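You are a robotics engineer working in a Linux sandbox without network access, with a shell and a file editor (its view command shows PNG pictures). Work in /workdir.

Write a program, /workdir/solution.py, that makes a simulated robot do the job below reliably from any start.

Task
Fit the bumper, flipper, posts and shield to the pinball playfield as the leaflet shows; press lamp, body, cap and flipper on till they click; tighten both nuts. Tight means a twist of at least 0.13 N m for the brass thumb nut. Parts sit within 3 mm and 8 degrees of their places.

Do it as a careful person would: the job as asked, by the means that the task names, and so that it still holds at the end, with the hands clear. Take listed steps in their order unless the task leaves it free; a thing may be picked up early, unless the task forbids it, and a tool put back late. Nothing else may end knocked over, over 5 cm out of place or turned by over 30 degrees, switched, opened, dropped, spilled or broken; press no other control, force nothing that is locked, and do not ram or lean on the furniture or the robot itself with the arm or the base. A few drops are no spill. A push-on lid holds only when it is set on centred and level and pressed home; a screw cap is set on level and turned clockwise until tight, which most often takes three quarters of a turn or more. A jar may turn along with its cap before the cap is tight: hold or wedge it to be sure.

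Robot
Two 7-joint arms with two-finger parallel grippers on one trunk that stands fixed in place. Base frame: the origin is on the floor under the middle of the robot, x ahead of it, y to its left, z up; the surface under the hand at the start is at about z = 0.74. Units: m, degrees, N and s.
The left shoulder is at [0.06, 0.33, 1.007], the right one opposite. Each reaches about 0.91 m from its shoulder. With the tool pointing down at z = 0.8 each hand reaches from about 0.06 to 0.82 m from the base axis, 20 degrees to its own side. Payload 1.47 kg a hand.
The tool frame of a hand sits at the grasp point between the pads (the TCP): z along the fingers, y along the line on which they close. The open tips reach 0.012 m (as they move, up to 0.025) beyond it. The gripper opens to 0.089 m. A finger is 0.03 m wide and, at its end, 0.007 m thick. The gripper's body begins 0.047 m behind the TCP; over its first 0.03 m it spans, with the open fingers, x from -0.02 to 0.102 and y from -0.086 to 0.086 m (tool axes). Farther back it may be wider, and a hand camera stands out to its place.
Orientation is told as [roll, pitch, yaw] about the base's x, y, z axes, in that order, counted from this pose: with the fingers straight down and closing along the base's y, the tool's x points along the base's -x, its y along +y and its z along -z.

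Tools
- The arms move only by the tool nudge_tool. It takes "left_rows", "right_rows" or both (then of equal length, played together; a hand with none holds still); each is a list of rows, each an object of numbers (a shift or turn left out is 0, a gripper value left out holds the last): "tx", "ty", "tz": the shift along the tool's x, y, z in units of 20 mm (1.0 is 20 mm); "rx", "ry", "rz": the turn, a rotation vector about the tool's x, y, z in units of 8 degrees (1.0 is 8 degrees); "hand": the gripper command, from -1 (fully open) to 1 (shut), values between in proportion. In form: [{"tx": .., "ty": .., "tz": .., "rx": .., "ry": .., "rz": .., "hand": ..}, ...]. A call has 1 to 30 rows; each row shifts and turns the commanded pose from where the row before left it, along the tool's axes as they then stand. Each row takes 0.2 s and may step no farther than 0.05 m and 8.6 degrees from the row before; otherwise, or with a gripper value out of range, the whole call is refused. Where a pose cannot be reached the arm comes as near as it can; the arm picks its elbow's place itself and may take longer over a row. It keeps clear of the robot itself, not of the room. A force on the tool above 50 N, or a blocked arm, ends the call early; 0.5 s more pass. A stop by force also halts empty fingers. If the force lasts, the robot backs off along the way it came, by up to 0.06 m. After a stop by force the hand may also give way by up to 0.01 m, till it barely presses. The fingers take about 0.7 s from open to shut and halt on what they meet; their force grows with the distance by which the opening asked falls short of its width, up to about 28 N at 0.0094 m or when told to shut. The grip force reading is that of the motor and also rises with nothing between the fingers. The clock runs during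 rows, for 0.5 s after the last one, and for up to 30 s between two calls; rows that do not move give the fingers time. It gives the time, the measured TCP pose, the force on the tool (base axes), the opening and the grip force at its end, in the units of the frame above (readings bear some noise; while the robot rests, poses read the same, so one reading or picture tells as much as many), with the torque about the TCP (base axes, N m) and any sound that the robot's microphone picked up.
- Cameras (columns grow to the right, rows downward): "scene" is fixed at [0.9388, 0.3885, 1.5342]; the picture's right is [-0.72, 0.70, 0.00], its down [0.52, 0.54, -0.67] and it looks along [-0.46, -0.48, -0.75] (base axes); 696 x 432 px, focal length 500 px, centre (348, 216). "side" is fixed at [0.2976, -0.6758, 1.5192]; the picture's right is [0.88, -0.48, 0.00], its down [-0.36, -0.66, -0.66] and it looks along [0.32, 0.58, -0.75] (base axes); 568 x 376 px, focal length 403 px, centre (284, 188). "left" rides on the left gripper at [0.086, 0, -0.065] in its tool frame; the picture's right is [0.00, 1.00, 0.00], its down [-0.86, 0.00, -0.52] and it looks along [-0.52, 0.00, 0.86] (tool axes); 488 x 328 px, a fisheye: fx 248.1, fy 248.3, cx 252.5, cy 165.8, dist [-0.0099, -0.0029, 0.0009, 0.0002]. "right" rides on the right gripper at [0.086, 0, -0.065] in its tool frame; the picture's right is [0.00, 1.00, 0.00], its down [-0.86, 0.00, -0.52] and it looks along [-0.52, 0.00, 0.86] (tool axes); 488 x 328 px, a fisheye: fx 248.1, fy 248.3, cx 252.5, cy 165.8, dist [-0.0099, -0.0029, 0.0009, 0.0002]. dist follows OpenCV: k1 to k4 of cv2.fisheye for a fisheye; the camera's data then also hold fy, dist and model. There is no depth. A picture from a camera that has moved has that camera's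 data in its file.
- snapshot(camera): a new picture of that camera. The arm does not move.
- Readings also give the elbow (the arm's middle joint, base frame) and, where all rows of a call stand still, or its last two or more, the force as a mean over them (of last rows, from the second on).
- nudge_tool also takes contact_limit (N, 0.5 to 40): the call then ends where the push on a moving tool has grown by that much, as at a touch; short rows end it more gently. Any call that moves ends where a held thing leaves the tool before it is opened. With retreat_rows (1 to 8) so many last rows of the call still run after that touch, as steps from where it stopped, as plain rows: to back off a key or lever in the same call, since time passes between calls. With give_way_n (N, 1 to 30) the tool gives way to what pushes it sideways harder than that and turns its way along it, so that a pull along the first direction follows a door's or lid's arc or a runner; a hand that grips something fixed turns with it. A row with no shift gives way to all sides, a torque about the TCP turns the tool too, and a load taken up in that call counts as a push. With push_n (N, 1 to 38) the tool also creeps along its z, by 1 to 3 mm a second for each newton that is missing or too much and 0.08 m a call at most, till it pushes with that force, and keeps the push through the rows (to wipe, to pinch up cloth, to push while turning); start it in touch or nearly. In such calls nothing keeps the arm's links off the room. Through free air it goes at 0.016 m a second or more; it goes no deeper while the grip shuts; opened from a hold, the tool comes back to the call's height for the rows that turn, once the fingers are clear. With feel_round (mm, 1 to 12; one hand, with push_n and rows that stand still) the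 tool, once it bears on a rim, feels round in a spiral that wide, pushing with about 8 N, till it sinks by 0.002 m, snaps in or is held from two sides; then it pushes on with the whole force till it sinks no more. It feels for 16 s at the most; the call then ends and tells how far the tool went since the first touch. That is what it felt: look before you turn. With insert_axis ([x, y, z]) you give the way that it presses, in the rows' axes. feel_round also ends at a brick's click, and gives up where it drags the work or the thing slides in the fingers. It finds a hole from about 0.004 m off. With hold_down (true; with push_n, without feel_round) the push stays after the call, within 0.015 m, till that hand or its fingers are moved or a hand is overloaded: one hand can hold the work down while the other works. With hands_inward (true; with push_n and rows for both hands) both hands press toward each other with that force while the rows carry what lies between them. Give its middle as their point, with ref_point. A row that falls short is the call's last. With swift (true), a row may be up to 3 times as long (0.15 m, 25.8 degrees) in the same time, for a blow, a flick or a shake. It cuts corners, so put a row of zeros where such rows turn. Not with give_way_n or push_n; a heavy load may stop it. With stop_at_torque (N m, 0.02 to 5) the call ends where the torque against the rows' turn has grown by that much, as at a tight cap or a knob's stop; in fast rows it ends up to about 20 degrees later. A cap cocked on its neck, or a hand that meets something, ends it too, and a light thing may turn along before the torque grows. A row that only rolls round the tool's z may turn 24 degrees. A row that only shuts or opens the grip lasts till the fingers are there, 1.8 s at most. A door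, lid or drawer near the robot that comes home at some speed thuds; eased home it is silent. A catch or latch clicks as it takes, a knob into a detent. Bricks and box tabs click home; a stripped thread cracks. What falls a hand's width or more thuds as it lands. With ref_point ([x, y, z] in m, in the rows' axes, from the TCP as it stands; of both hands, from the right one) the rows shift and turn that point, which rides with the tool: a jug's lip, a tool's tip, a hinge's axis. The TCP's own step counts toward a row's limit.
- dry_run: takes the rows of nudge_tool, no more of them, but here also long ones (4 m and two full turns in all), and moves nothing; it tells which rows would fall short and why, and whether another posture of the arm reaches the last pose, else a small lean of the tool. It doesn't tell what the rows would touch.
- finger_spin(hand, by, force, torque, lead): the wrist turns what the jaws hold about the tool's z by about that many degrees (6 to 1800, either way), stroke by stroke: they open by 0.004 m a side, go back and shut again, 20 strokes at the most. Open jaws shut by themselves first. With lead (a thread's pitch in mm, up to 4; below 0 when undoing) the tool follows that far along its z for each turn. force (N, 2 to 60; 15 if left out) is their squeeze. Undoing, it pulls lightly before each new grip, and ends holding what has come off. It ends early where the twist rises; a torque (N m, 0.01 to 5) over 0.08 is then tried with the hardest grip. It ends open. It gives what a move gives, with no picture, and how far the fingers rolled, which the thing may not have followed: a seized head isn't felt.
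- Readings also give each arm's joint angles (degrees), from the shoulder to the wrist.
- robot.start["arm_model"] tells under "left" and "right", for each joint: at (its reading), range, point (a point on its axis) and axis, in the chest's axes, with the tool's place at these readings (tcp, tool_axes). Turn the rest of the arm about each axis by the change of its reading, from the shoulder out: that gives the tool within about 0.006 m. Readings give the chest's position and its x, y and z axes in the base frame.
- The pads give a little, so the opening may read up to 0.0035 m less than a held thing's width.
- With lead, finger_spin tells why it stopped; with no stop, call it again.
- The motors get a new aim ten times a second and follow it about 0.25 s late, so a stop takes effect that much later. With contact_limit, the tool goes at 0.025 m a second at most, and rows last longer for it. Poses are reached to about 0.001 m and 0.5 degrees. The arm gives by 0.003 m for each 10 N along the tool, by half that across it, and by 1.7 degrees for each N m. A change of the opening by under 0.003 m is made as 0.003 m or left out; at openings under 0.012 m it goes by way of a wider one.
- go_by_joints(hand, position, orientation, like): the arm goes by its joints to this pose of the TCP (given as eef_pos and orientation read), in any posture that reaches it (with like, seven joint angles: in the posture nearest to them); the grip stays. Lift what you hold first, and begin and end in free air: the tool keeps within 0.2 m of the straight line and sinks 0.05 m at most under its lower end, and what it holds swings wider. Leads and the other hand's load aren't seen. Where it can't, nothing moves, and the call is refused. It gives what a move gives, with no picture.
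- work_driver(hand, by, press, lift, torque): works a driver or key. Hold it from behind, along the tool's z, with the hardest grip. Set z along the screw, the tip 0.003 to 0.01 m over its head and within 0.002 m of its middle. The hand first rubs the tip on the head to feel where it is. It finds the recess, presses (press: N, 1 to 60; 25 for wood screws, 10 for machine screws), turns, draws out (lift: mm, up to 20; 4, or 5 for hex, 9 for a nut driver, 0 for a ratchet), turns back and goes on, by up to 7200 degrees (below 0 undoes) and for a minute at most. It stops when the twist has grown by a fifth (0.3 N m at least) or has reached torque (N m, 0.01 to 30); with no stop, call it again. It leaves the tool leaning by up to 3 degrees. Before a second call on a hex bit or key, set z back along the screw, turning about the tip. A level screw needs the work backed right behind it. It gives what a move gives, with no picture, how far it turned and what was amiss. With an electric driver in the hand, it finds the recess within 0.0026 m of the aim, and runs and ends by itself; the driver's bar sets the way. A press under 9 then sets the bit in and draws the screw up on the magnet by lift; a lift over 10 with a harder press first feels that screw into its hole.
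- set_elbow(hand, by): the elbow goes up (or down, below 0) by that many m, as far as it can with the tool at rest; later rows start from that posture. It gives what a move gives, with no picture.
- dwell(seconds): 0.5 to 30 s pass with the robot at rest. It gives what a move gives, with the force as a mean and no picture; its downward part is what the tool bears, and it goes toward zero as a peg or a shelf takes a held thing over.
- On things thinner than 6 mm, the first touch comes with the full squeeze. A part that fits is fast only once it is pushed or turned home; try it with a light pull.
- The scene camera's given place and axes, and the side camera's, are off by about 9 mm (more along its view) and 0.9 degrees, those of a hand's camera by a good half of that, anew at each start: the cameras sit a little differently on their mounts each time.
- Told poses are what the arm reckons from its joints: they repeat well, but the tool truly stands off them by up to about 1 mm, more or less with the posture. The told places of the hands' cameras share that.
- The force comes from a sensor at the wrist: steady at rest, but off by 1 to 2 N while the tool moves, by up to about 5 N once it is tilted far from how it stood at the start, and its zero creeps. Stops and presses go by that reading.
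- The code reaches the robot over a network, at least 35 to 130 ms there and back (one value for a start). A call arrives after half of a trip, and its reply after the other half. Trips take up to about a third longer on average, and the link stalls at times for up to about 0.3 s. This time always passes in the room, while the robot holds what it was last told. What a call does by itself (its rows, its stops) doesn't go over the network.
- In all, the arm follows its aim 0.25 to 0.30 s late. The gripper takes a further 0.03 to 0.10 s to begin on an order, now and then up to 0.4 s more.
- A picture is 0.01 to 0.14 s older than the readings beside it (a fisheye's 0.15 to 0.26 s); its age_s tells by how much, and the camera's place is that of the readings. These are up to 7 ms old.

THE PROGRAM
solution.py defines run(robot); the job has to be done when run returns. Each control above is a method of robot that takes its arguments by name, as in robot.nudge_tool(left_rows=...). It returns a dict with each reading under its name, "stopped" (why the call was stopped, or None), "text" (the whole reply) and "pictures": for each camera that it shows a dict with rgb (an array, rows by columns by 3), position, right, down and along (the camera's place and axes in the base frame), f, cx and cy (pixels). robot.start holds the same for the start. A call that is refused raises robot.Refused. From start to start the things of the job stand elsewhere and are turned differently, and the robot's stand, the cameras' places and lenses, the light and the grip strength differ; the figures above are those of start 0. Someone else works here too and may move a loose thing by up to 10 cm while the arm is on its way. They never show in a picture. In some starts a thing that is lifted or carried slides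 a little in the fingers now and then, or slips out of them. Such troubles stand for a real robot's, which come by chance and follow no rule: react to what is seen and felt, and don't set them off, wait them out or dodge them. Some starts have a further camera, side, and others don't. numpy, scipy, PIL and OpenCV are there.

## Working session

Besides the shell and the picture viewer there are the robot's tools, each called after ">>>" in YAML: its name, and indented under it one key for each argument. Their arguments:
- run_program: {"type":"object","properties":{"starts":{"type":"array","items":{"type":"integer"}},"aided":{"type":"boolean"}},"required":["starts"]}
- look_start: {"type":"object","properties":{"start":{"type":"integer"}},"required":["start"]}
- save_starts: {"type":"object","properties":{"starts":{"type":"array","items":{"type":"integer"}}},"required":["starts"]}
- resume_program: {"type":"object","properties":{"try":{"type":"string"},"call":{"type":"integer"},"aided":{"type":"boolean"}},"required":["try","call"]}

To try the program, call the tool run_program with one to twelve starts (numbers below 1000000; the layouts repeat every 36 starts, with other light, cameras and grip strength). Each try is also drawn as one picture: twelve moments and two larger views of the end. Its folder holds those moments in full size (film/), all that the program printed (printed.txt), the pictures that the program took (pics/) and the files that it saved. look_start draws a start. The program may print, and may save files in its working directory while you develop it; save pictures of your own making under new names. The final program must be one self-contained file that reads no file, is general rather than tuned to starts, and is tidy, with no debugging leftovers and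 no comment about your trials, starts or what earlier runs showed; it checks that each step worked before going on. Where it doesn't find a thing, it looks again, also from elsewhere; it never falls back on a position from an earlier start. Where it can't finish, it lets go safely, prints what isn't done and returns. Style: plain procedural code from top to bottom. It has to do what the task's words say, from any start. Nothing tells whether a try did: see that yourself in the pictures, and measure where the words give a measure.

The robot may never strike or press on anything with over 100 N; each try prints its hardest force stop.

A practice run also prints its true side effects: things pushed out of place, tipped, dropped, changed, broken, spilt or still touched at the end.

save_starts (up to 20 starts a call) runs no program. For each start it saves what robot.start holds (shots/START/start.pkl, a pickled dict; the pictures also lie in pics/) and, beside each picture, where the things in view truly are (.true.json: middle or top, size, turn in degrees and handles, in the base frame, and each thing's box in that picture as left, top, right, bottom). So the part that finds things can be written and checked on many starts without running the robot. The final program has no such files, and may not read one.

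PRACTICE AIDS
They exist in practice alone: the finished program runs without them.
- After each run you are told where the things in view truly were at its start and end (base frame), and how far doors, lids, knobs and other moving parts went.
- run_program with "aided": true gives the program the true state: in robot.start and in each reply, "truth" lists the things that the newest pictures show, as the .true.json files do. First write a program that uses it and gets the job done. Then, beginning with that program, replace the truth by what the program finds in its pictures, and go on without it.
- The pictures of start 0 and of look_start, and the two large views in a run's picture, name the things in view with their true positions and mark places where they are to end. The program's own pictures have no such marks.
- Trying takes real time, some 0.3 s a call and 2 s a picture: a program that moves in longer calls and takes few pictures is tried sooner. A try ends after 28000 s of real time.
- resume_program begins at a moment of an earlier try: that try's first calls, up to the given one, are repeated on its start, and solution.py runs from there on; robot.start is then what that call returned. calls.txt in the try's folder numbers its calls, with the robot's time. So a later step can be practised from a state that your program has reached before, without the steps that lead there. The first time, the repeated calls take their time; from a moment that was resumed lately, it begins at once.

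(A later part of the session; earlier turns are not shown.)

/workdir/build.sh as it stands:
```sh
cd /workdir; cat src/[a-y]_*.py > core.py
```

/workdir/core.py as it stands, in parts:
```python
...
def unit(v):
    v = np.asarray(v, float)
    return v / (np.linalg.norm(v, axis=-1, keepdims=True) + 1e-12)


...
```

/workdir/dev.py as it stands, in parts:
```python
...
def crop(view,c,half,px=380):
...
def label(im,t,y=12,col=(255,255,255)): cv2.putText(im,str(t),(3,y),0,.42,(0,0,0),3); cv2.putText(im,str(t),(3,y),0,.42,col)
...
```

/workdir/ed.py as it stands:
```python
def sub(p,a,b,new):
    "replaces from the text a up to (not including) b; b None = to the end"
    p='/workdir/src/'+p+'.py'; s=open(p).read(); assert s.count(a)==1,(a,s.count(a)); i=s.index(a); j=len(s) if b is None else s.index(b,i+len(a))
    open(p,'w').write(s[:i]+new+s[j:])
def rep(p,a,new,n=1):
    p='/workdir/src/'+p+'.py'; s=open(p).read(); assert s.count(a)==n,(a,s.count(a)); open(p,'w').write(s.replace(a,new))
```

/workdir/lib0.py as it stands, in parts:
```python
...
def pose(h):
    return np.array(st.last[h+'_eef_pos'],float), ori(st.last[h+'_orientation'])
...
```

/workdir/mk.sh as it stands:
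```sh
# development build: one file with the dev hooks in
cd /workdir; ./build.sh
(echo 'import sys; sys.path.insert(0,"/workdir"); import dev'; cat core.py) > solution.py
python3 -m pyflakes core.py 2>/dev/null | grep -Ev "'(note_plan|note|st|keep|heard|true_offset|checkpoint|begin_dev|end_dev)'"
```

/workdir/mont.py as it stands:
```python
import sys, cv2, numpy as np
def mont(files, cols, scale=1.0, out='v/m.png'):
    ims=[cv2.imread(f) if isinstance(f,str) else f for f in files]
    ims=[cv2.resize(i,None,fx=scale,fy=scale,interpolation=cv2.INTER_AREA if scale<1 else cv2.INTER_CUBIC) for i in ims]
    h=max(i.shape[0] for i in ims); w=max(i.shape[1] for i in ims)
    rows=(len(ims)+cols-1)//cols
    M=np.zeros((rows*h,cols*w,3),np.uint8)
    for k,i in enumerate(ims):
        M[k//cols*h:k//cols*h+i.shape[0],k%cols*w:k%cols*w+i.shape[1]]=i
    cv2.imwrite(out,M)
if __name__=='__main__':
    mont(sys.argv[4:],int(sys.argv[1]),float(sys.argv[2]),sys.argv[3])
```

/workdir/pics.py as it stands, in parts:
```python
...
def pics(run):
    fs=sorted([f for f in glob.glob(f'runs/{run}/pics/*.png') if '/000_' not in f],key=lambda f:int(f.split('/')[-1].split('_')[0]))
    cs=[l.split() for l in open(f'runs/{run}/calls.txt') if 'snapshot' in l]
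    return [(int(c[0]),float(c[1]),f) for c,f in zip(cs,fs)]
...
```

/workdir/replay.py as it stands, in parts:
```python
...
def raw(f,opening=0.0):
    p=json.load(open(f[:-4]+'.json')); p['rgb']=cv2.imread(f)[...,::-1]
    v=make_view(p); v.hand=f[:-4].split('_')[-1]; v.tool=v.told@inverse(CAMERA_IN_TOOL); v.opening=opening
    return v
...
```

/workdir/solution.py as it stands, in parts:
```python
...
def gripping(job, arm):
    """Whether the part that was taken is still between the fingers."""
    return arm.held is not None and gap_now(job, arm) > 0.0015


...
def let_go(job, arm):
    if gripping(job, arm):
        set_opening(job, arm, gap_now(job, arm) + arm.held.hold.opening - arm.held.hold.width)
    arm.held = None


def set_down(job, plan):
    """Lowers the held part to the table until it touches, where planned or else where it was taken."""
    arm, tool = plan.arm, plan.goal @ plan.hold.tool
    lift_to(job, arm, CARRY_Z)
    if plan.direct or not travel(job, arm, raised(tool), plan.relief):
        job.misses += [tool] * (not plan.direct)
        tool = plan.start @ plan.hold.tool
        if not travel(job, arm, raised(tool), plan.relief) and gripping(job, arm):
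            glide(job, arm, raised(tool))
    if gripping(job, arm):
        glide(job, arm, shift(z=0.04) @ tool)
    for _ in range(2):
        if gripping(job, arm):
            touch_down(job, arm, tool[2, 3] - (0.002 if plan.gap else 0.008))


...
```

>>> run_program:
  starts: [209,210,211,212,213,214,215,216,217,218,219,220]

```text
start 209: the program ran to its end; ended at 910 s after 600 calls; force stops 0; side effects: none; picture: runs/028_start209/film.png
truly, at the start (base frame, m): pinball playfield piece middle [0.571, 0.191, 0.775], turned -80.0 degrees; skirt spring middle [0.352, 0.375, 0.744], turned -180.0 degrees; yellow bumper skirt middle [0.332, 0.516, 0.748], turned 11.0 degrees; kicker ring middle [0.56, 0.576, 0.753], turned -70.0 degrees; green star post middle [0.849, -0.03, 0.752], turned 19.0 degrees; green star post middle [0.466, 0.02, 0.752], turned 36.0 degrees; green star post middle [0.722, -0.119, 0.752], turned -178.0 degrees; orange slingshot shield middle [0.676, -0.05, 0.759], turned -49.0 degrees; orange bumper lamp middle [0.414, 0.417, 0.746], turned -95.0 degrees; white bumper body middle [0.417, 0.356, 0.755], turned -173.0 degrees; red bumper cap middle [0.404, 0.568, 0.75], turned 69.0 degrees; flipper bat middle [0.426, 0.165, 0.751], turned 122.0 degrees; brass thumb nut middle [0.774, 0.075, 0.746], turned -43.0 degrees; brass thumb nut middle [0.556, -0.02, 0.746], turned -25.0 degrees; round oak rest middle [0.685, -0.05, 0.749], turned -49.0 degrees
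truly, at the end (base frame, m): pinball playfield piece middle [0.57, 0.19, 0.775], turned -80.0 degrees; skirt spring middle [0.578, 0.264, 0.778], turned 176.0 degrees; yellow bumper skirt middle [0.577, 0.264, 0.785], turned -24.0 degrees; kicker ring middle [0.579, 0.264, 0.782], turned -80.0 degrees; green star post middle [0.649, 0.094, 0.786], turned 74.0 degrees; green star post middle [0.637, 0.142, 0.786], turned 31.0 degrees; green star post middle [0.605, 0.092, 0.786], turned -154.0 degrees; orange slingshot shield middle [0.624, 0.115, 0.799], turned -80.0 degrees; white bumper body middle [0.577, 0.264, 0.811], turned -178.0 degrees; red bumper cap middle [0.577, 0.264, 0.83], turned -26.0 degrees; flipper bat middle [0.535, 0.117, 0.787], turned -78.0 degrees; brass thumb nut middle [0.649, 0.094, 0.807], turned -51.0 degrees; brass thumb nut middle [0.605, 0.092, 0.807], turned -33.0 degrees; cracked player middle [0.44, 0.683, 0.75], turned -79.0 degrees; red player middle [0.339, 0.785, 0.75], turned -79.0 degrees; red player middle [0.417, 0.8, 0.75], turned -79.0 degrees
All parts are fitted.

start 210: the program ran to its end; ended at 952 s after 602 calls; force stops 0; side effects: none; picture: runs/028_start210/film.png
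truly, at the start (base frame, m): pinball playfield piece middle [0.639, 0.042, 0.775], turned -91.0 degrees; skirt spring middle [0.474, 0.385, 0.744], turned 39.0 degrees; yellow bumper skirt middle [0.556, 0.459, 0.748], turned 177.0 degrees; kicker ring middle [0.439, 0.266, 0.753], turned -146.0 degrees; green star post middle [0.532, -0.162, 0.752], turned 60.0 degrees; green star post middle [0.495, -0.046, 0.752], turned 105.0 degrees; green star post middle [0.633, -0.251, 0.752], turned -67.0 degrees; orange slingshot shield middle [0.723, -0.147, 0.759], turned -87.0 degrees; orange bumper lamp middle [0.509, 0.035, 0.746], turned 6.0 degrees; white bumper body middle [0.556, 0.344, 0.755], turned 162.0 degrees; red bumper cap middle [0.41, 0.156, 0.75], turned 152.0 degrees; flipper bat middle [0.459, -0.156, 0.751], turned 149.0 degrees; brass thumb nut middle [0.495, -0.26, 0.746], turned 113.0 degrees; brass thumb nut middle [0.594, -0.149, 0.746], turned 4.0 degrees; round oak rest middle [0.729, -0.153, 0.749], turned -87.0 degrees
truly, at the end (base frame, m): pinball playfield piece middle [0.637, 0.043, 0.775], turned -91.0 degrees; yellow bumper skirt middle [0.658, 0.115, 0.785], turned 146.0 degrees; kicker ring middle [0.656, 0.114, 0.782], turned 89.0 degrees; green star post middle [0.697, -0.066, 0.786], turned 74.0 degrees; green star post middle [0.654, -0.059, 0.786], turned 104.0 degrees; green star post middle [0.694, -0.016, 0.786], turned -54.0 degrees; orange slingshot shield middle [0.676, -0.04, 0.799], turned -91.0 degrees; orange bumper lamp middle [0.658, 0.115, 0.812], turned 90.0 degrees; white bumper body middle [0.658, 0.115, 0.811], turned 146.0 degrees; red bumper cap middle [0.658, 0.115, 0.83], turned 175.0 degrees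; flipper bat middle [0.589, -0.022, 0.787], turned -89.0 degrees; brass thumb nut middle [0.697, -0.066, 0.807], turned 122.0 degrees; brass thumb nut middle [0.653, -0.059, 0.807], turned 0.0 degrees; red player middle [0.418, 0.671, 0.75], turned -85.0 degrees; cracked player middle [0.508, 0.558, 0.75], turned -85.0 degrees; red player middle [0.498, 0.678, 0.75], turned -85.0 degrees
All parts are fitted.

start 211: the program ran to its end; ended at 986 s after 614 calls; force stops 0; side effects: none; picture: runs/028_start211/film.png
truly, at the start (base frame, m): pinball playfield piece middle [0.521, 0.388, 0.775], turned -47.0 degrees; skirt spring middle [0.654, 0.476, 0.744], turned -72.0 degrees; yellow bumper skirt middle [0.316, 0.526, 0.748], turned -145.0 degrees; kicker ring middle [0.576, 0.744, 0.753], turned 91.0 degrees; green star post middle [0.406, 0.329, 0.752], turned 142.0 degrees; green star post middle [0.398, 0.256, 0.752], turned 56.0 degrees; green star post middle [0.622, 0.125, 0.752], turned -40.0 degrees; orange slingshot shield middle [0.696, 0.232, 0.759], turned -52.0 degrees; orange bumper lamp middle [0.597, 0.566, 0.746], turned 164.0 degrees; white bumper body middle [0.324, 0.372, 0.755], turned 107.0 degrees; red bumper cap middle [0.282, 0.629, 0.75], turned -12.0 degrees; flipper bat middle [0.542, 0.115, 0.751], turned -66.0 degrees; brass thumb nut middle [0.799, 0.24, 0.746], turned -77.0 degrees; brass thumb nut middle [0.654, 0.068, 0.746], turned -156.0 degrees; drilled oak block middle [0.454, 0.659, 0.749], turned -51.0 degrees; pinball leaflet middle [0.794, 0.559, 0.873], turned -50.0 degrees
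truly, at the end (base frame, m): pinball playfield piece middle [0.52, 0.388, 0.775], turned -47.0 degrees; skirt spring middle [0.485, 0.455, 0.778], turned -45.0 degrees; yellow bumper skirt middle [0.486, 0.455, 0.785], turned -161.0 degrees; kicker ring middle [0.485, 0.453, 0.782], turned -47.0 degrees; green star post middle [0.64, 0.352, 0.786], turned 124.0 degrees; green star post middle [0.603, 0.326, 0.786], turned 70.0 degrees; green star post middle [0.602, 0.385, 0.786], turned -11.0 degrees; orange slingshot shield middle [0.607, 0.354, 0.799], turned -47.0 degrees; orange bumper lamp middle [0.486, 0.454, 0.812], turned 87.0 degrees; white bumper body middle [0.486, 0.454, 0.811], turned 106.0 degrees; red bumper cap middle [0.486, 0.454, 0.83], turned -119.0 degrees; flipper bat middle [0.532, 0.309, 0.787], turned -47.0 degrees; brass thumb nut middle [0.639, 0.352, 0.807], turned -69.0 degrees; brass thumb nut middle [0.603, 0.326, 0.807], turned -146.0 degrees; drilled oak block middle [0.454, 0.659, 0.749], turned -51.0 degrees; cracked player middle [0.194, 0.761, 0.75], turned -51.0 degrees
All parts are fitted.

start 212: the program ran to its end; ended at 959 s after 642 calls; force stops 0; side effects: none; picture: runs/028_start212/film.png
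truly, at the start (base frame, m): pinball playfield piece middle [0.634, -0.01, 0.775], turned 173.0 degrees; skirt spring middle [0.59, 0.376, 0.744], turned 21.0 degrees; yellow bumper skirt middle [0.564, 0.307, 0.748], turned -41.0 degrees; kicker ring middle [0.752, 0.227, 0.759], turned -5.0 degrees; green star post middle [0.607, -0.279, 0.752], turned 73.0 degrees; green star post middle [0.821, -0.383, 0.752], turned -176.0 degrees; green star post middle [0.521, -0.305, 0.752], turned -134.0 degrees; orange slingshot shield middle [0.647, -0.172, 0.759], turned -124.0 degrees; orange bumper lamp middle [0.499, 0.218, 0.746], turned 94.0 degrees; white bumper body middle [0.922, 0.208, 0.755], turned -178.0 degrees; red bumper cap middle [0.581, 0.166, 0.75], turned -82.0 degrees; flipper bat middle [0.731, -0.265, 0.751], turned -86.0 degrees; brass thumb nut middle [0.576, -0.165, 0.746], turned 18.0 degrees; brass thumb nut middle [0.447, -0.172, 0.746], turned 161.0 degrees; drilled oak block middle [0.747, 0.195, 0.749], turned -107.0 degrees
truly, at the end (base frame, m): pinball playfield piece middle [0.633, -0.01, 0.775], turned 172.0 degrees; skirt spring middle [0.701, -0.04, 0.778], turned -75.0 degrees; yellow bumper skirt middle [0.701, -0.039, 0.785], turned -73.0 degrees; kicker ring middle [0.7, -0.041, 0.782], turned -8.0 degrees; green star post middle [0.567, -0.059, 0.786], turned 95.0 degrees; green star post middle [0.517, -0.057, 0.786], turned -93.0 degrees; green star post middle [0.53, -0.013, 0.786], turned -97.0 degrees; orange slingshot shield middle [0.545, -0.039, 0.799], turned 172.0 degrees; orange bumper lamp middle [0.701, -0.04, 0.812], turned -73.0 degrees; white bumper body middle [0.701, -0.04, 0.811], turned 68.0 degrees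; red bumper cap middle [0.701, -0.04, 0.83], turned -105.0 degrees; flipper bat middle [0.574, 0.045, 0.787], turned 172.0 degrees; brass thumb nut middle [0.529, -0.014, 0.807], turned 6.0 degrees; brass thumb nut middle [0.517, -0.056, 0.807], turned 165.0 degrees
All parts are fitted.

start 213: the program ran to its end; ended at 1720 s after 957 calls; force stops 0; side effects: none; picture: runs/028_start213/film.png
truly, at the start (base frame, m): pinball playfield piece middle [0.698, 0.113, 0.775], turned -79.0 degrees; skirt spring middle [0.803, 0.41, 0.744], turned -48.0 degrees; yellow bumper skirt middle [0.476, 0.385, 0.748], turned -150.0 degrees; kicker ring middle [0.544, 0.187, 0.753], turned 102.0 degrees; green star post middle [0.55, 0.123, 0.752], turned -11.0 degrees; green star post middle [0.547, -0.09, 0.752], turned 49.0 degrees; green star post middle [0.58, 0.047, 0.752], turned -15.0 degrees; orange slingshot shield middle [0.853, 0.026, 0.759], turned -80.0 degrees; orange bumper lamp middle [0.821, 0.25, 0.746], turned -107.0 degrees; white bumper body middle [0.516, 0.063, 0.755], turned -165.0 degrees; red bumper cap middle [0.556, 0.289, 0.75], turned -99.0 degrees; flipper bat middle [0.633, -0.104, 0.751], turned 53.0 degrees; brass thumb nut middle [0.699, -0.191, 0.746], turned 25.0 degrees; brass thumb nut middle [0.831, -0.179, 0.746], turned -125.0 degrees
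truly, at the end (base frame, m): pinball playfield piece middle [0.673, 0.105, 0.775], turned -85.0 degrees; skirt spring middle [0.688, 0.178, 0.778], turned -88.0 degrees; yellow bumper skirt middle [0.688, 0.178, 0.785], turned -176.0 degrees; kicker ring middle [0.686, 0.178, 0.782], turned 95.0 degrees; green star post middle [0.744, 0.002, 0.786], turned 81.0 degrees; green star post middle [0.736, 0.052, 0.786], turned 68.0 degrees; green star post middle [0.7, 0.005, 0.786], turned -34.0 degrees; orange slingshot shield middle [0.72, 0.025, 0.799], turned -85.0 degrees; orange bumper lamp middle [0.688, 0.179, 0.812], turned 180.0 degrees; white bumper body middle [0.688, 0.179, 0.811], turned -160.0 degrees; red bumper cap middle [0.688, 0.179, 0.83], turned -109.0 degrees; flipper bat middle [0.632, 0.036, 0.787], turned -84.0 degrees; brass thumb nut middle [0.7, 0.005, 0.807], turned 28.0 degrees; brass thumb nut middle [0.744, 0.002, 0.807], turned -139.0 degrees; red player middle [0.453, 0.704, 0.75], turned -79.0 degrees; cracked player middle [0.555, 0.602, 0.75], turned -79.0 degrees
All parts are fitted.

start 214: the program ran to its end; ended at 858 s after 545 calls; force stops 0; side effects: none; picture: runs/028_start214/film.png
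truly, at the start (base frame, m): pinball playfield piece middle [0.603, 0.201, 0.775], turned -81.0 degrees; skirt spring middle [0.468, 0.551, 0.744], turned -56.0 degrees; yellow bumper skirt middle [0.591, 0.601, 0.748], turned 177.0 degrees; kicker ring middle [0.726, 0.359, 0.753], turned -135.0 degrees; green star post middle [0.757, 0.119, 0.752], turned -9.0 degrees; green star post middle [0.732, 0.254, 0.752], turned -34.0 degrees; green star post middle [0.454, 0.204, 0.752], turned -78.0 degrees; orange slingshot shield middle [0.758, 0.008, 0.759], turned -63.0 degrees; orange bumper lamp middle [0.418, 0.572, 0.746], turned -174.0 degrees; white bumper body middle [0.565, 0.482, 0.755], turned -146.0 degrees; red bumper cap middle [0.47, 0.417, 0.75], turned -65.0 degrees; flipper bat middle [0.555, -0.03, 0.751], turned -72.0 degrees; brass thumb nut middle [0.618, -0.051, 0.746], turned 22.0 degrees; brass thumb nut middle [0.476, 0.043, 0.746], turned 68.0 degrees; drilled oak block middle [0.657, 0.477, 0.749], turned -81.0 degrees; cracked player middle [0.483, 0.696, 0.75], turned -81.0 degrees
truly, at the end (base frame, m): pinball playfield piece middle [0.602, 0.2, 0.775], turned -82.0 degrees; skirt spring middle [0.612, 0.275, 0.778], turned -63.0 degrees; yellow bumper skirt middle [0.612, 0.274, 0.785], turned 140.0 degrees; kicker ring middle [0.61, 0.274, 0.782], turned 98.0 degrees; green star post middle [0.678, 0.102, 0.786], turned -16.0 degrees; green star post middle [0.633, 0.102, 0.786], turned -26.0 degrees; green star post middle [0.668, 0.151, 0.786], turned -87.0 degrees; orange slingshot shield middle [0.653, 0.123, 0.799], turned -82.0 degrees; orange bumper lamp middle [0.611, 0.274, 0.812], turned 84.0 degrees; white bumper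 body middle [0.611, 0.274, 0.811], turned 132.0 degrees; red bumper cap middle [0.611, 0.274, 0.83], turned -86.0 degrees; flipper bat middle [0.565, 0.129, 0.787], turned -81.0 degrees; brass thumb nut middle [0.678, 0.102, 0.807], turned 29.0 degrees; brass thumb nut middle [0.634, 0.102, 0.807], turned 55.0 degrees; cracked player middle [0.483, 0.696, 0.75], turned -81.0 degrees; red player middle [0.386, 0.803, 0.75], turned -81.0 degrees
All parts are fitted.

start 215: the program ran to its end; ended at 1115 s after 691 calls; force stops 0; side effects: none; picture: runs/028_start215/film.png
truly, at the start (base frame, m): pinball playfield piece middle [0.724, -0.036, 0.775], turned -103.0 degrees; skirt spring middle [0.497, -0.025, 0.744], turned -28.0 degrees; yellow bumper skirt middle [0.705, 0.21, 0.748], turned 129.0 degrees; kicker ring middle [0.591, 0.123, 0.753], turned -137.0 degrees; green star post middle [0.518, -0.132, 0.752], turned -127.0 degrees; green star post middle [0.526, -0.196, 0.752], turned 33.0 degrees; green star post middle [0.535, -0.07, 0.752], turned -57.0 degrees; orange slingshot shield middle [0.746, -0.272, 0.759], turned -96.0 degrees; orange bumper lamp middle [0.622, 0.379, 0.746], turned -72.0 degrees; white bumper body middle [0.491, 0.203, 0.755], turned -40.0 degrees; red bumper cap middle [0.74, 0.324, 0.75], turned 11.0 degrees; flipper bat middle [0.466, -0.307, 0.751], turned -11.0 degrees; brass thumb nut middle [0.591, -0.076, 0.746], turned -22.0 degrees; brass thumb nut middle [0.553, -0.249, 0.746], turned -1.0 degrees; round oak rest middle [0.751, -0.279, 0.749], turned -96.0 degrees
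truly, at the end (base frame, m): pinball playfield piece middle [0.723, -0.036, 0.775], turned -103.0 degrees; skirt spring middle [0.759, 0.029, 0.778], turned -146.0 degrees; yellow bumper skirt middle [0.759, 0.03, 0.785], turned 86.0 degrees; kicker ring middle [0.758, 0.03, 0.782], turned 77.0 degrees; green star post middle [0.717, -0.139, 0.786], turned -141.0 degrees; green star post middle [0.759, -0.155, 0.786], turned -26.0 degrees; green star post middle [0.766, -0.105, 0.786], turned -40.0 degrees; orange slingshot shield middle [0.743, -0.125, 0.799], turned -104.0 degrees; orange bumper lamp middle [0.758, 0.03, 0.812], turned 90.0 degrees; white bumper body middle [0.758, 0.03, 0.811], turned -38.0 degrees; red bumper cap middle [0.758, 0.03, 0.83], turned 13.0 degrees; flipper bat middle [0.663, -0.089, 0.787], turned -102.0 degrees; brass thumb nut middle [0.759, -0.155, 0.807], turned -54.0 degrees; brass thumb nut middle [0.717, -0.139, 0.807], turned -40.0 degrees
All parts are fitted.

start 216: the program ran to its end; ended at 1169 s after 714 calls; force stops 0; side effects: none; picture: runs/028_start216/film.png
truly, at the start (base frame, m): pinball playfield piece middle [0.619, -0.082, 0.775], turned -98.0 degrees; skirt spring middle [0.458, 0.057, 0.744], turned 70.0 degrees; yellow bumper skirt middle [0.518, 0.284, 0.748], turned 152.0 degrees; kicker ring middle [0.656, 0.109, 0.753], turned -97.0 degrees; green star post middle [0.446, -0.198, 0.752], turned -137.0 degrees; green star post middle [0.635, -0.406, 0.752], turned 50.0 degrees; green star post middle [0.497, -0.276, 0.752], turned -151.0 degrees; orange slingshot shield middle [0.592, -0.301, 0.759], turned -91.0 degrees; orange bumper lamp middle [0.59, 0.273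, 0.746], turned -146.0 degrees; white bumper body middle [0.511, 0.175, 0.755], turned 91.0 degrees; red bumper cap middle [0.483, -0.049, 0.75], turned 17.0 degrees; flipper bat middle [0.424, -0.303, 0.751], turned -8.0 degrees; brass thumb nut middle [0.721, -0.299, 0.746], turned -143.0 degrees; brass thumb nut middle [0.512, -0.453, 0.746], turned -28.0 degrees; round oak rest middle [0.598, -0.308, 0.749], turned -91.0 degrees; drilled oak block middle [0.751, 0.166, 0.749], turned -98.0 degrees
truly, at the end (base frame, m): pinball playfield piece middle [0.618, -0.084, 0.775], turned -99.0 degrees; skirt spring middle [0.649, -0.016, 0.778], turned 46.0 degrees; yellow bumper skirt middle [0.649, -0.016, 0.785], turned 128.0 degrees; kicker ring middle [0.651, -0.016, 0.782], turned -99.0 degrees; green star post middle [0.663, -0.2, 0.786], turned -146.0 degrees; green star post middle [0.667, -0.15, 0.786], turned 85.0 degrees; green star post middle [0.62, -0.188, 0.786], turned -131.0 degrees; orange slingshot shield middle [0.645, -0.172, 0.799], turned -99.0 degrees; orange bumper lamp middle [0.649, -0.016, 0.812], turned -102.0 degrees; white bumper body middle [0.649, -0.016, 0.811], turned 69.0 degrees; red bumper cap middle [0.649, -0.016, 0.83], turned 28.0 degrees; flipper bat middle [0.563, -0.142, 0.787], turned -98.0 degrees; brass thumb nut middle [0.663, -0.2, 0.807], turned 114.0 degrees; brass thumb nut middle [0.621, -0.187, 0.807], turned -15.0 degrees
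All parts are fitted.

start 217: the program ran to its end; ended at 1276 s after 828 calls; force stops 0; side effects: none; picture: runs/028_start217/film.png
truly, at the start (base frame, m): pinball playfield piece middle [0.684, 0.064, 0.775], turned -82.0 degrees; skirt spring middle [0.426, 0.18, 0.744], turned 33.0 degrees; yellow bumper skirt middle [0.483, 0.448, 0.748], turned 91.0 degrees; kicker ring middle [0.637, 0.273, 0.753], turned 111.0 degrees; green star post middle [0.522, -0.245, 0.752], turned -72.0 degrees; green star post middle [0.505, 0.063, 0.752], turned -57.0 degrees; green star post middle [0.657, -0.146, 0.752], turned -1.0 degrees; orange slingshot shield middle [0.8, -0.128, 0.759], turned -98.0 degrees; orange bumper lamp middle [0.61, 0.4, 0.746], turned 160.0 degrees; white bumper body middle [0.477, 0.246, 0.755], turned -13.0 degrees; red bumper cap middle [0.526, 0.132, 0.75], turned -157.0 degrees; flipper bat middle [0.794, -0.226, 0.751], turned 106.0 degrees; brass thumb nut middle [0.881, -0.238, 0.746], turned 13.0 degrees; brass thumb nut middle [0.524, -0.154, 0.746], turned 135.0 degrees; drilled oak block middle [0.71, 0.337, 0.749], turned -85.0 degrees; cracked player middle [0.55, 0.566, 0.75], turned -85.0 degrees
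truly, at the end (base frame, m): pinball playfield piece middle [0.68, 0.06, 0.775], turned -83.0 degrees; yellow bumper skirt middle [0.692, 0.134, 0.785], turned 53.0 degrees; kicker ring middle [0.691, 0.134, 0.782], turned 96.0 degrees; green star post middle [0.744, 0.009, 0.786], turned -48.0 degrees; green star post middle [0.754, -0.04, 0.786], turned -125.0 degrees; green star post middle [0.71, -0.04, 0.786], turned 6.0 degrees; orange slingshot shield middle [0.73, -0.018, 0.799], turned -83.0 degrees; white bumper body middle [0.692, 0.134, 0.811], turned -21.0 degrees; red bumper cap middle [0.692, 0.134, 0.83], turned 150.0 degrees; flipper bat middle [0.642, -0.01, 0.787], turned -83.0 degrees; brass thumb nut middle [0.754, -0.04, 0.807], turned 15.0 degrees; brass thumb nut middle [0.709, -0.039, 0.807], turned -164.0 degrees; red player middle [0.46, 0.679, 0.75], turned -85.0 degrees; cracked player middle [0.55, 0.566, 0.75], turned -85.0 degrees
All parts are fitted.

start 218: the program ran to its end; ended at 1174 s after 748 calls; force stops 0; side effects: none; picture: runs/028_start218/film.png
truly, at the start (base frame, m): pinball playfield piece middle [0.666, -0.028, 0.775], turned -90.0 degrees; skirt spring middle [0.566, 0.237, 0.744], turned -98.0 degrees; yellow bumper skirt middle [0.49, 0.14, 0.748], turned 148.0 degrees; kicker ring middle [0.651, 0.369, 0.753], turned -156.0 degrees; green star post middle [0.493, 0.001, 0.752], turned -126.0 degrees; green star post middle [0.826, -0.21, 0.752], turned -134.0 degrees; green star post middle [0.585, -0.352, 0.752], turned 96.0 degrees; orange slingshot shield middle [0.756, -0.269, 0.759], turned -69.0 degrees; orange bumper lamp middle [0.538, 0.316, 0.746], turned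 -89.0 degrees; white bumper body middle [0.499, -0.121, 0.755], turned -9.0 degrees; red bumper cap middle [0.586, 0.153, 0.75], turned -173.0 degrees; flipper bat middle [0.644, -0.229, 0.751], turned -145.0 degrees; brass thumb nut middle [0.549, -0.235, 0.746], turned 95.0 degrees; brass thumb nut middle [0.717, -0.355, 0.746], turned 104.0 degrees; drilled oak block middle [0.722, 0.227, 0.749], turned -85.0 degrees
truly, at the end (base frame, m): pinball playfield piece middle [0.664, -0.028, 0.775], turned -90.0 degrees; skirt spring middle [0.684, 0.044, 0.778], turned -115.0 degrees; yellow bumper skirt middle [0.684, 0.044, 0.785], turned 148.0 degrees; kicker ring middle [0.685, 0.044, 0.782], turned 90.0 degrees; green star post middle [0.721, -0.086, 0.786], turned -126.0 degrees; green star post middle [0.682, -0.13, 0.786], turned -104.0 degrees; green star post middle [0.726, -0.136, 0.786], turned -40.0 degrees; orange slingshot shield middle [0.705, -0.111, 0.799], turned -90.0 degrees; orange bumper lamp middle [0.684, 0.044, 0.812], turned 91.0 degrees; white bumper body middle [0.684, 0.044, 0.811], turned 6.0 degrees; red bumper cap middle [0.684, 0.044, 0.83], turned -129.0 degrees; flipper bat middle [0.618, -0.094, 0.787], turned -89.0 degrees; brass thumb nut middle [0.726, -0.136, 0.807], turned 63.0 degrees; brass thumb nut middle [0.682, -0.13, 0.807], turned 101.0 degrees; red player middle [0.474, 0.57, 0.75], turned -85.0 degrees; red player middle [0.554, 0.577, 0.75], turned -85.0 degrees
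All parts are fitted.

start 219: the program ran to its end; ended at 925 s after 613 calls; force stops 0; side effects: none; picture: runs/028_start219/film.png
truly, at the start (base frame, m): pinball playfield piece middle [0.508, 0.243, 0.775], turned -15.0 degrees; skirt spring middle [0.417, 0.061, 0.744], turned 143.0 degrees; yellow bumper skirt middle [0.411, 0.563, 0.748], turned -94.0 degrees; kicker ring middle [0.627, 0.628, 0.762], turned 64.0 degrees; green star post middle [0.638, 0.026, 0.752], turned -14.0 degrees; green star post middle [0.709, 0.068, 0.752], turned -91.0 degrees; green star post middle [0.486, 0.052, 0.752], turned 4.0 degrees; orange slingshot shield middle [0.562, -0.021, 0.759], turned -80.0 degrees; orange bumper lamp middle [0.33, 0.526, 0.746], turned -12.0 degrees; white bumper body middle [0.494, 0.459, 0.755], turned -173.0 degrees; red bumper cap middle [0.407, 0.431, 0.75], turned -72.0 degrees; flipper bat middle [0.464, -0.024, 0.751], turned -27.0 degrees; brass thumb nut middle [0.447, -0.159, 0.746], turned 45.0 degrees; brass thumb nut middle [0.64, 0.081, 0.746], turned -157.0 degrees; round oak rest middle [0.569, -0.026, 0.749], turned -80.0 degrees; drilled oak block middle [0.645, 0.527, 0.749], turned -74.0 degrees
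truly, at the end (base frame, m): pinball playfield piece middle [0.508, 0.242, 0.775], turned -15.0 degrees; skirt spring middle [0.443, 0.279, 0.778], turned 157.0 degrees; yellow bumper skirt middle [0.443, 0.28, 0.785], turned -139.0 degrees; kicker ring middle [0.444, 0.28, 0.782], turned -15.0 degrees; green star post middle [0.579, 0.283, 0.786], turned 1.0 degrees; green star post middle [0.628, 0.274, 0.786], turned -91.0 degrees; green star post middle [0.611, 0.233, 0.786], turned 19.0 degrees; orange slingshot shield middle [0.599, 0.259, 0.799], turned -15.0 degrees; white bumper body middle [0.443, 0.28, 0.811], turned 97.0 degrees; red bumper cap middle [0.443, 0.28, 0.83], turned -102.0 degrees; flipper bat middle [0.559, 0.181, 0.787], turned -15.0 degrees; brass thumb nut middle [0.611, 0.233, 0.807], turned 58.0 degrees; brass thumb nut middle [0.628, 0.274, 0.807], turned -86.0 degrees; cracked player middle [0.458, 0.716, 0.75], turned -82.0 degrees; red player middle [0.362, 0.823, 0.75], turned -82.0 degrees
All parts are fitted.

start 220: the program ran to its end; ended at 1103 s after 649 calls; force stops 0; side effects: none; picture: runs/028_start220/film.png
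truly, at the start (base frame, m): pinball playfield piece middle [0.539, 0.176, 0.775], turned 101.0 degrees; skirt spring middle [0.425, 0.137, 0.744], turned 110.0 degrees; yellow bumper skirt middle [0.446, 0.373, 0.748], turned -177.0 degrees; kicker ring middle [0.685, 0.439, 0.753], turned 115.0 degrees; green star post middle [0.755, 0.095, 0.752], turned 0.0 degrees; green star post middle [0.693, 0.045, 0.752], turned 58.0 degrees; green star post middle [0.602, -0.109, 0.752], turned -47.0 degrees; orange slingshot shield middle [0.783, -0.031, 0.759], turned -82.0 degrees; orange bumper lamp middle [0.778, 0.4, 0.746], turned -36.0 degrees; white bumper body middle [0.697, 0.166, 0.755], turned 153.0 degrees; red bumper cap middle [0.615, 0.528, 0.75], turned 65.0 degrees; flipper bat middle [0.669, -0.032, 0.751], turned -139.0 degrees; brass thumb nut middle [0.436, -0.03, 0.746], turned 127.0 degrees; brass thumb nut middle [0.477, -0.136, 0.746], turned -12.0 degrees; drilled oak block middle [0.676, 0.372, 0.749], turned -58.0 degrees
truly, at the end (base frame, m): pinball playfield piece middle [0.535, 0.172, 0.775], turned 99.0 degrees; skirt spring middle [0.526, 0.099, 0.778], turned 133.0 degrees; yellow bumper skirt middle [0.527, 0.098, 0.785], turned 162.0 degrees; kicker ring middle [0.528, 0.098, 0.782], turned 99.0 degrees; green star post middle [0.458, 0.27, 0.786], turned 54.0 degrees; green star post middle [0.502, 0.271, 0.786], turned 82.0 degrees; green star post middle [0.469, 0.221, 0.786], turned -8.0 degrees; orange slingshot shield middle [0.484, 0.249, 0.799], turned 99.0 degrees; orange bumper lamp middle [0.526, 0.098, 0.813], turned -35.0 degrees; white bumper body middle [0.526, 0.098, 0.811], turned 147.0 degrees; red bumper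 cap middle [0.526, 0.098, 0.83], turned -1.0 degrees; flipper bat middle [0.571, 0.244, 0.787], turned 98.0 degrees; brass thumb nut middle [0.458, 0.27, 0.807], turned 126.0 degrees; brass thumb nut middle [0.502, 0.27, 0.807], turned -36.0 degrees; cracked player middle [0.476, 0.663, 0.75], turned -81.0 degrees; red player middle [0.379, 0.769, 0.75], turned -81.0 degrees
All parts are fitted.
```

```bash
cd /workdir; cp solution.py v/clean2.py; ls runs/028_start213 | head; cat pics.py; grep -v -E "^[0-9]+ [0-9.]+ s [a-z_]+$" runs/028_start213/calls.txt | head; ls runs/028_start213/pics | grep png | wc -l
```

```text
calls.txt
film
film.png
pics
printed.txt
solution.py
import sys,glob,cv2
from mont import mont
def pics(run):
    fs=sorted([f for f in glob.glob(f'runs/{run}/pics/*.png') if '/000_' not in f],key=lambda f:int(f.split('/')[-1].split('_')[0]))
    cs=[l.split() for l in open(f'runs/{run}/calls.txt') if 'snapshot' in l]
    return [(int(c[0]),float(c[1]),f) for c,f in zip(cs,fs)]
if __name__=='__main__':
    run,a,b=sys.argv[1],float(sys.argv[2]),float(sys.argv[3]); sc=float(sys.argv[4]) if len(sys.argv)>4 else 0.6
    ims=[]
    for n,t,f in pics(run):
        if a<=t<=b:
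            im=cv2.imread(f); cv2.putText(im,f'{n} {t:.0f}s {f.split("/")[-1][:-4]}',(60,20),0,.7,(0,255,255),2); ims.append(im)
    print(len(ims)); mont(ims[:30],int(1500/488/sc),sc)
97
```

View /workdir/runs/028_start213/film.png

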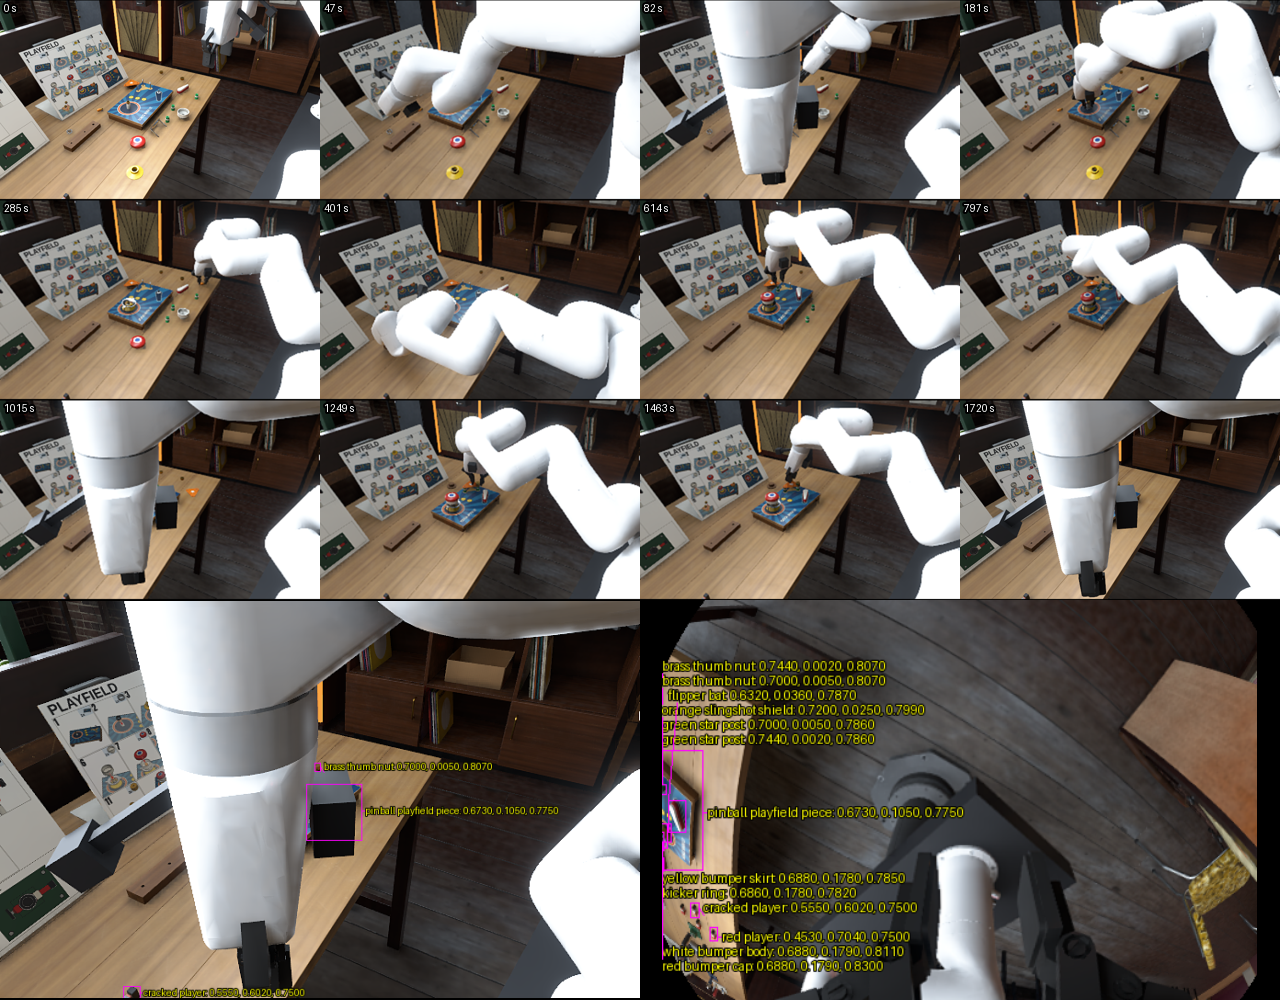

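```bash
cd /workdir && python3 pics.py 028_start213 690 1230 0.42
```

```text
24
```

View /workdir/v/m.png

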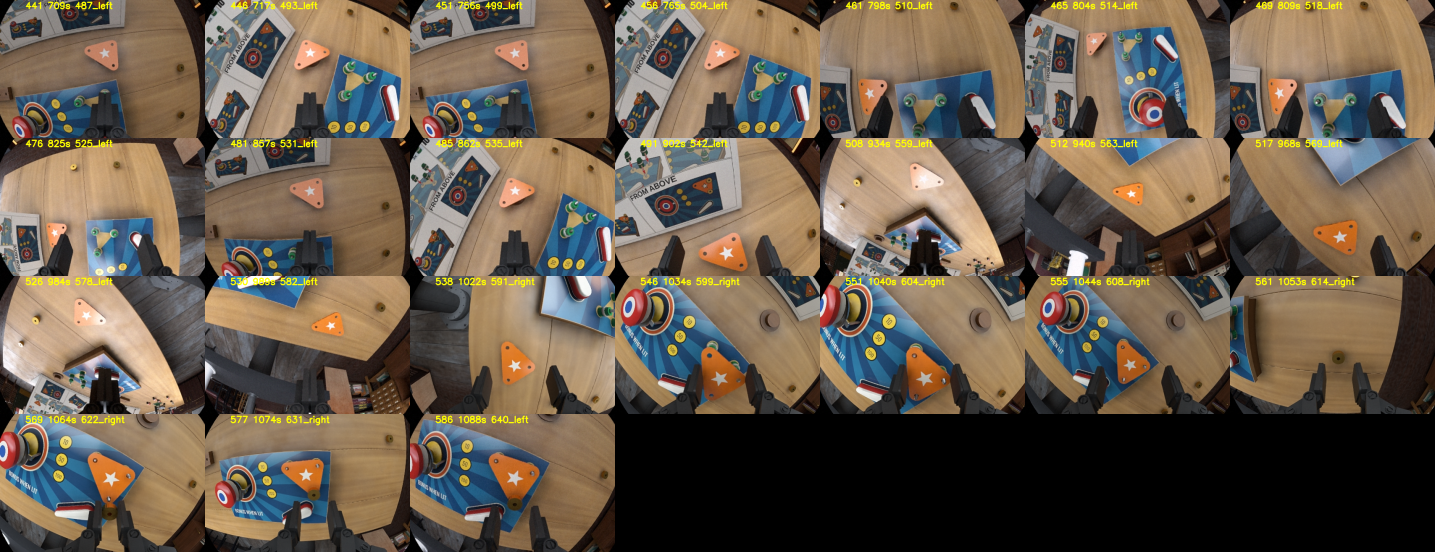

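```bash
cd /workdir && cat > t75.py <<'EOF'
# crops round the bumper from the hand pictures while it is built: run:x:y
from replay import *
rows=[]
for a in sys.argv[1:]:
    run,x,y=a.split(':'); c=np.array([float(x),float(y),0.795]); ims=[]
    for n,t,f in pics(run)[20:]:
        v=raw(f); d=c-v.pose[:3,3]
        if np.linalg.norm(d)<0.2 and unit(d)@v.pose[:3,2]>0.9:
            im=crop(v,c,0.04,100)[0]; label(im,f'{run[-3:]} {t:.0f}'); ims.append(im)
    rows+=(ims+[np.zeros((100,100,3),np.uint8)]*14)[:14]
mont(rows,14)
EOF
python3 t75.py 028_start209:.578:.264 028_start210:.658:.115 028_start217:.694:.136 028_start219:.443:.28
```

```text
(no output)
```

View /workdir/v/m.png

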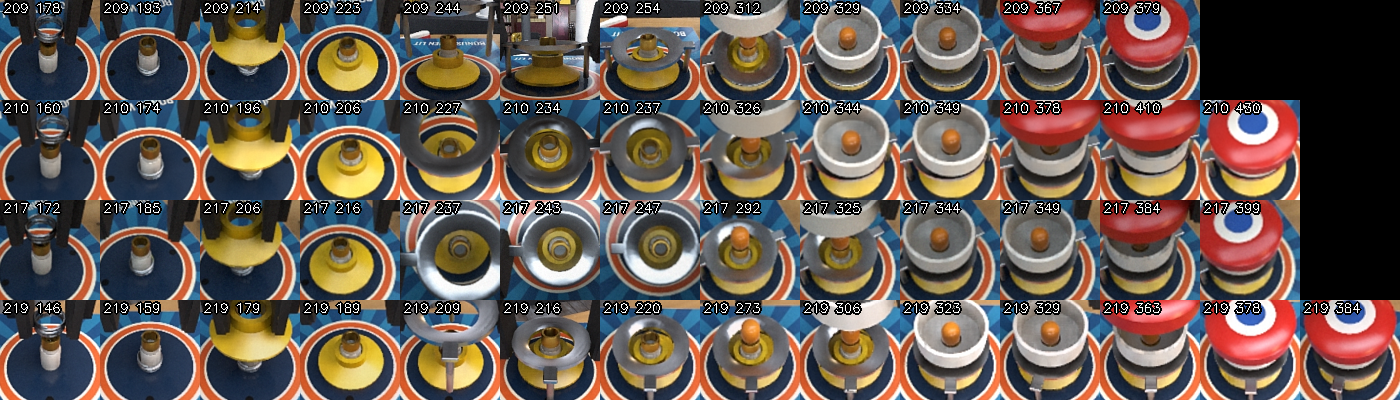

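```bash
cd /workdir && cat > e5.py <<'EOF'
from ed import *
rep('k_run','''        set_down(job, plan)
    let_go(job, arm)
''','''        set_down(job, plan)
    if arm.held is not None and not gripping(job, arm):
        print(f"The {part.name} slipped out of the fingers.")
    let_go(job, arm)
''')
EOF
python3 e5.py; sh mk.sh; head -c 100 solution.py
```

```text
import sys; sys.path.insert(0,"/workdir"); import dev
"""Assemble the pinball playfield piece as its
```

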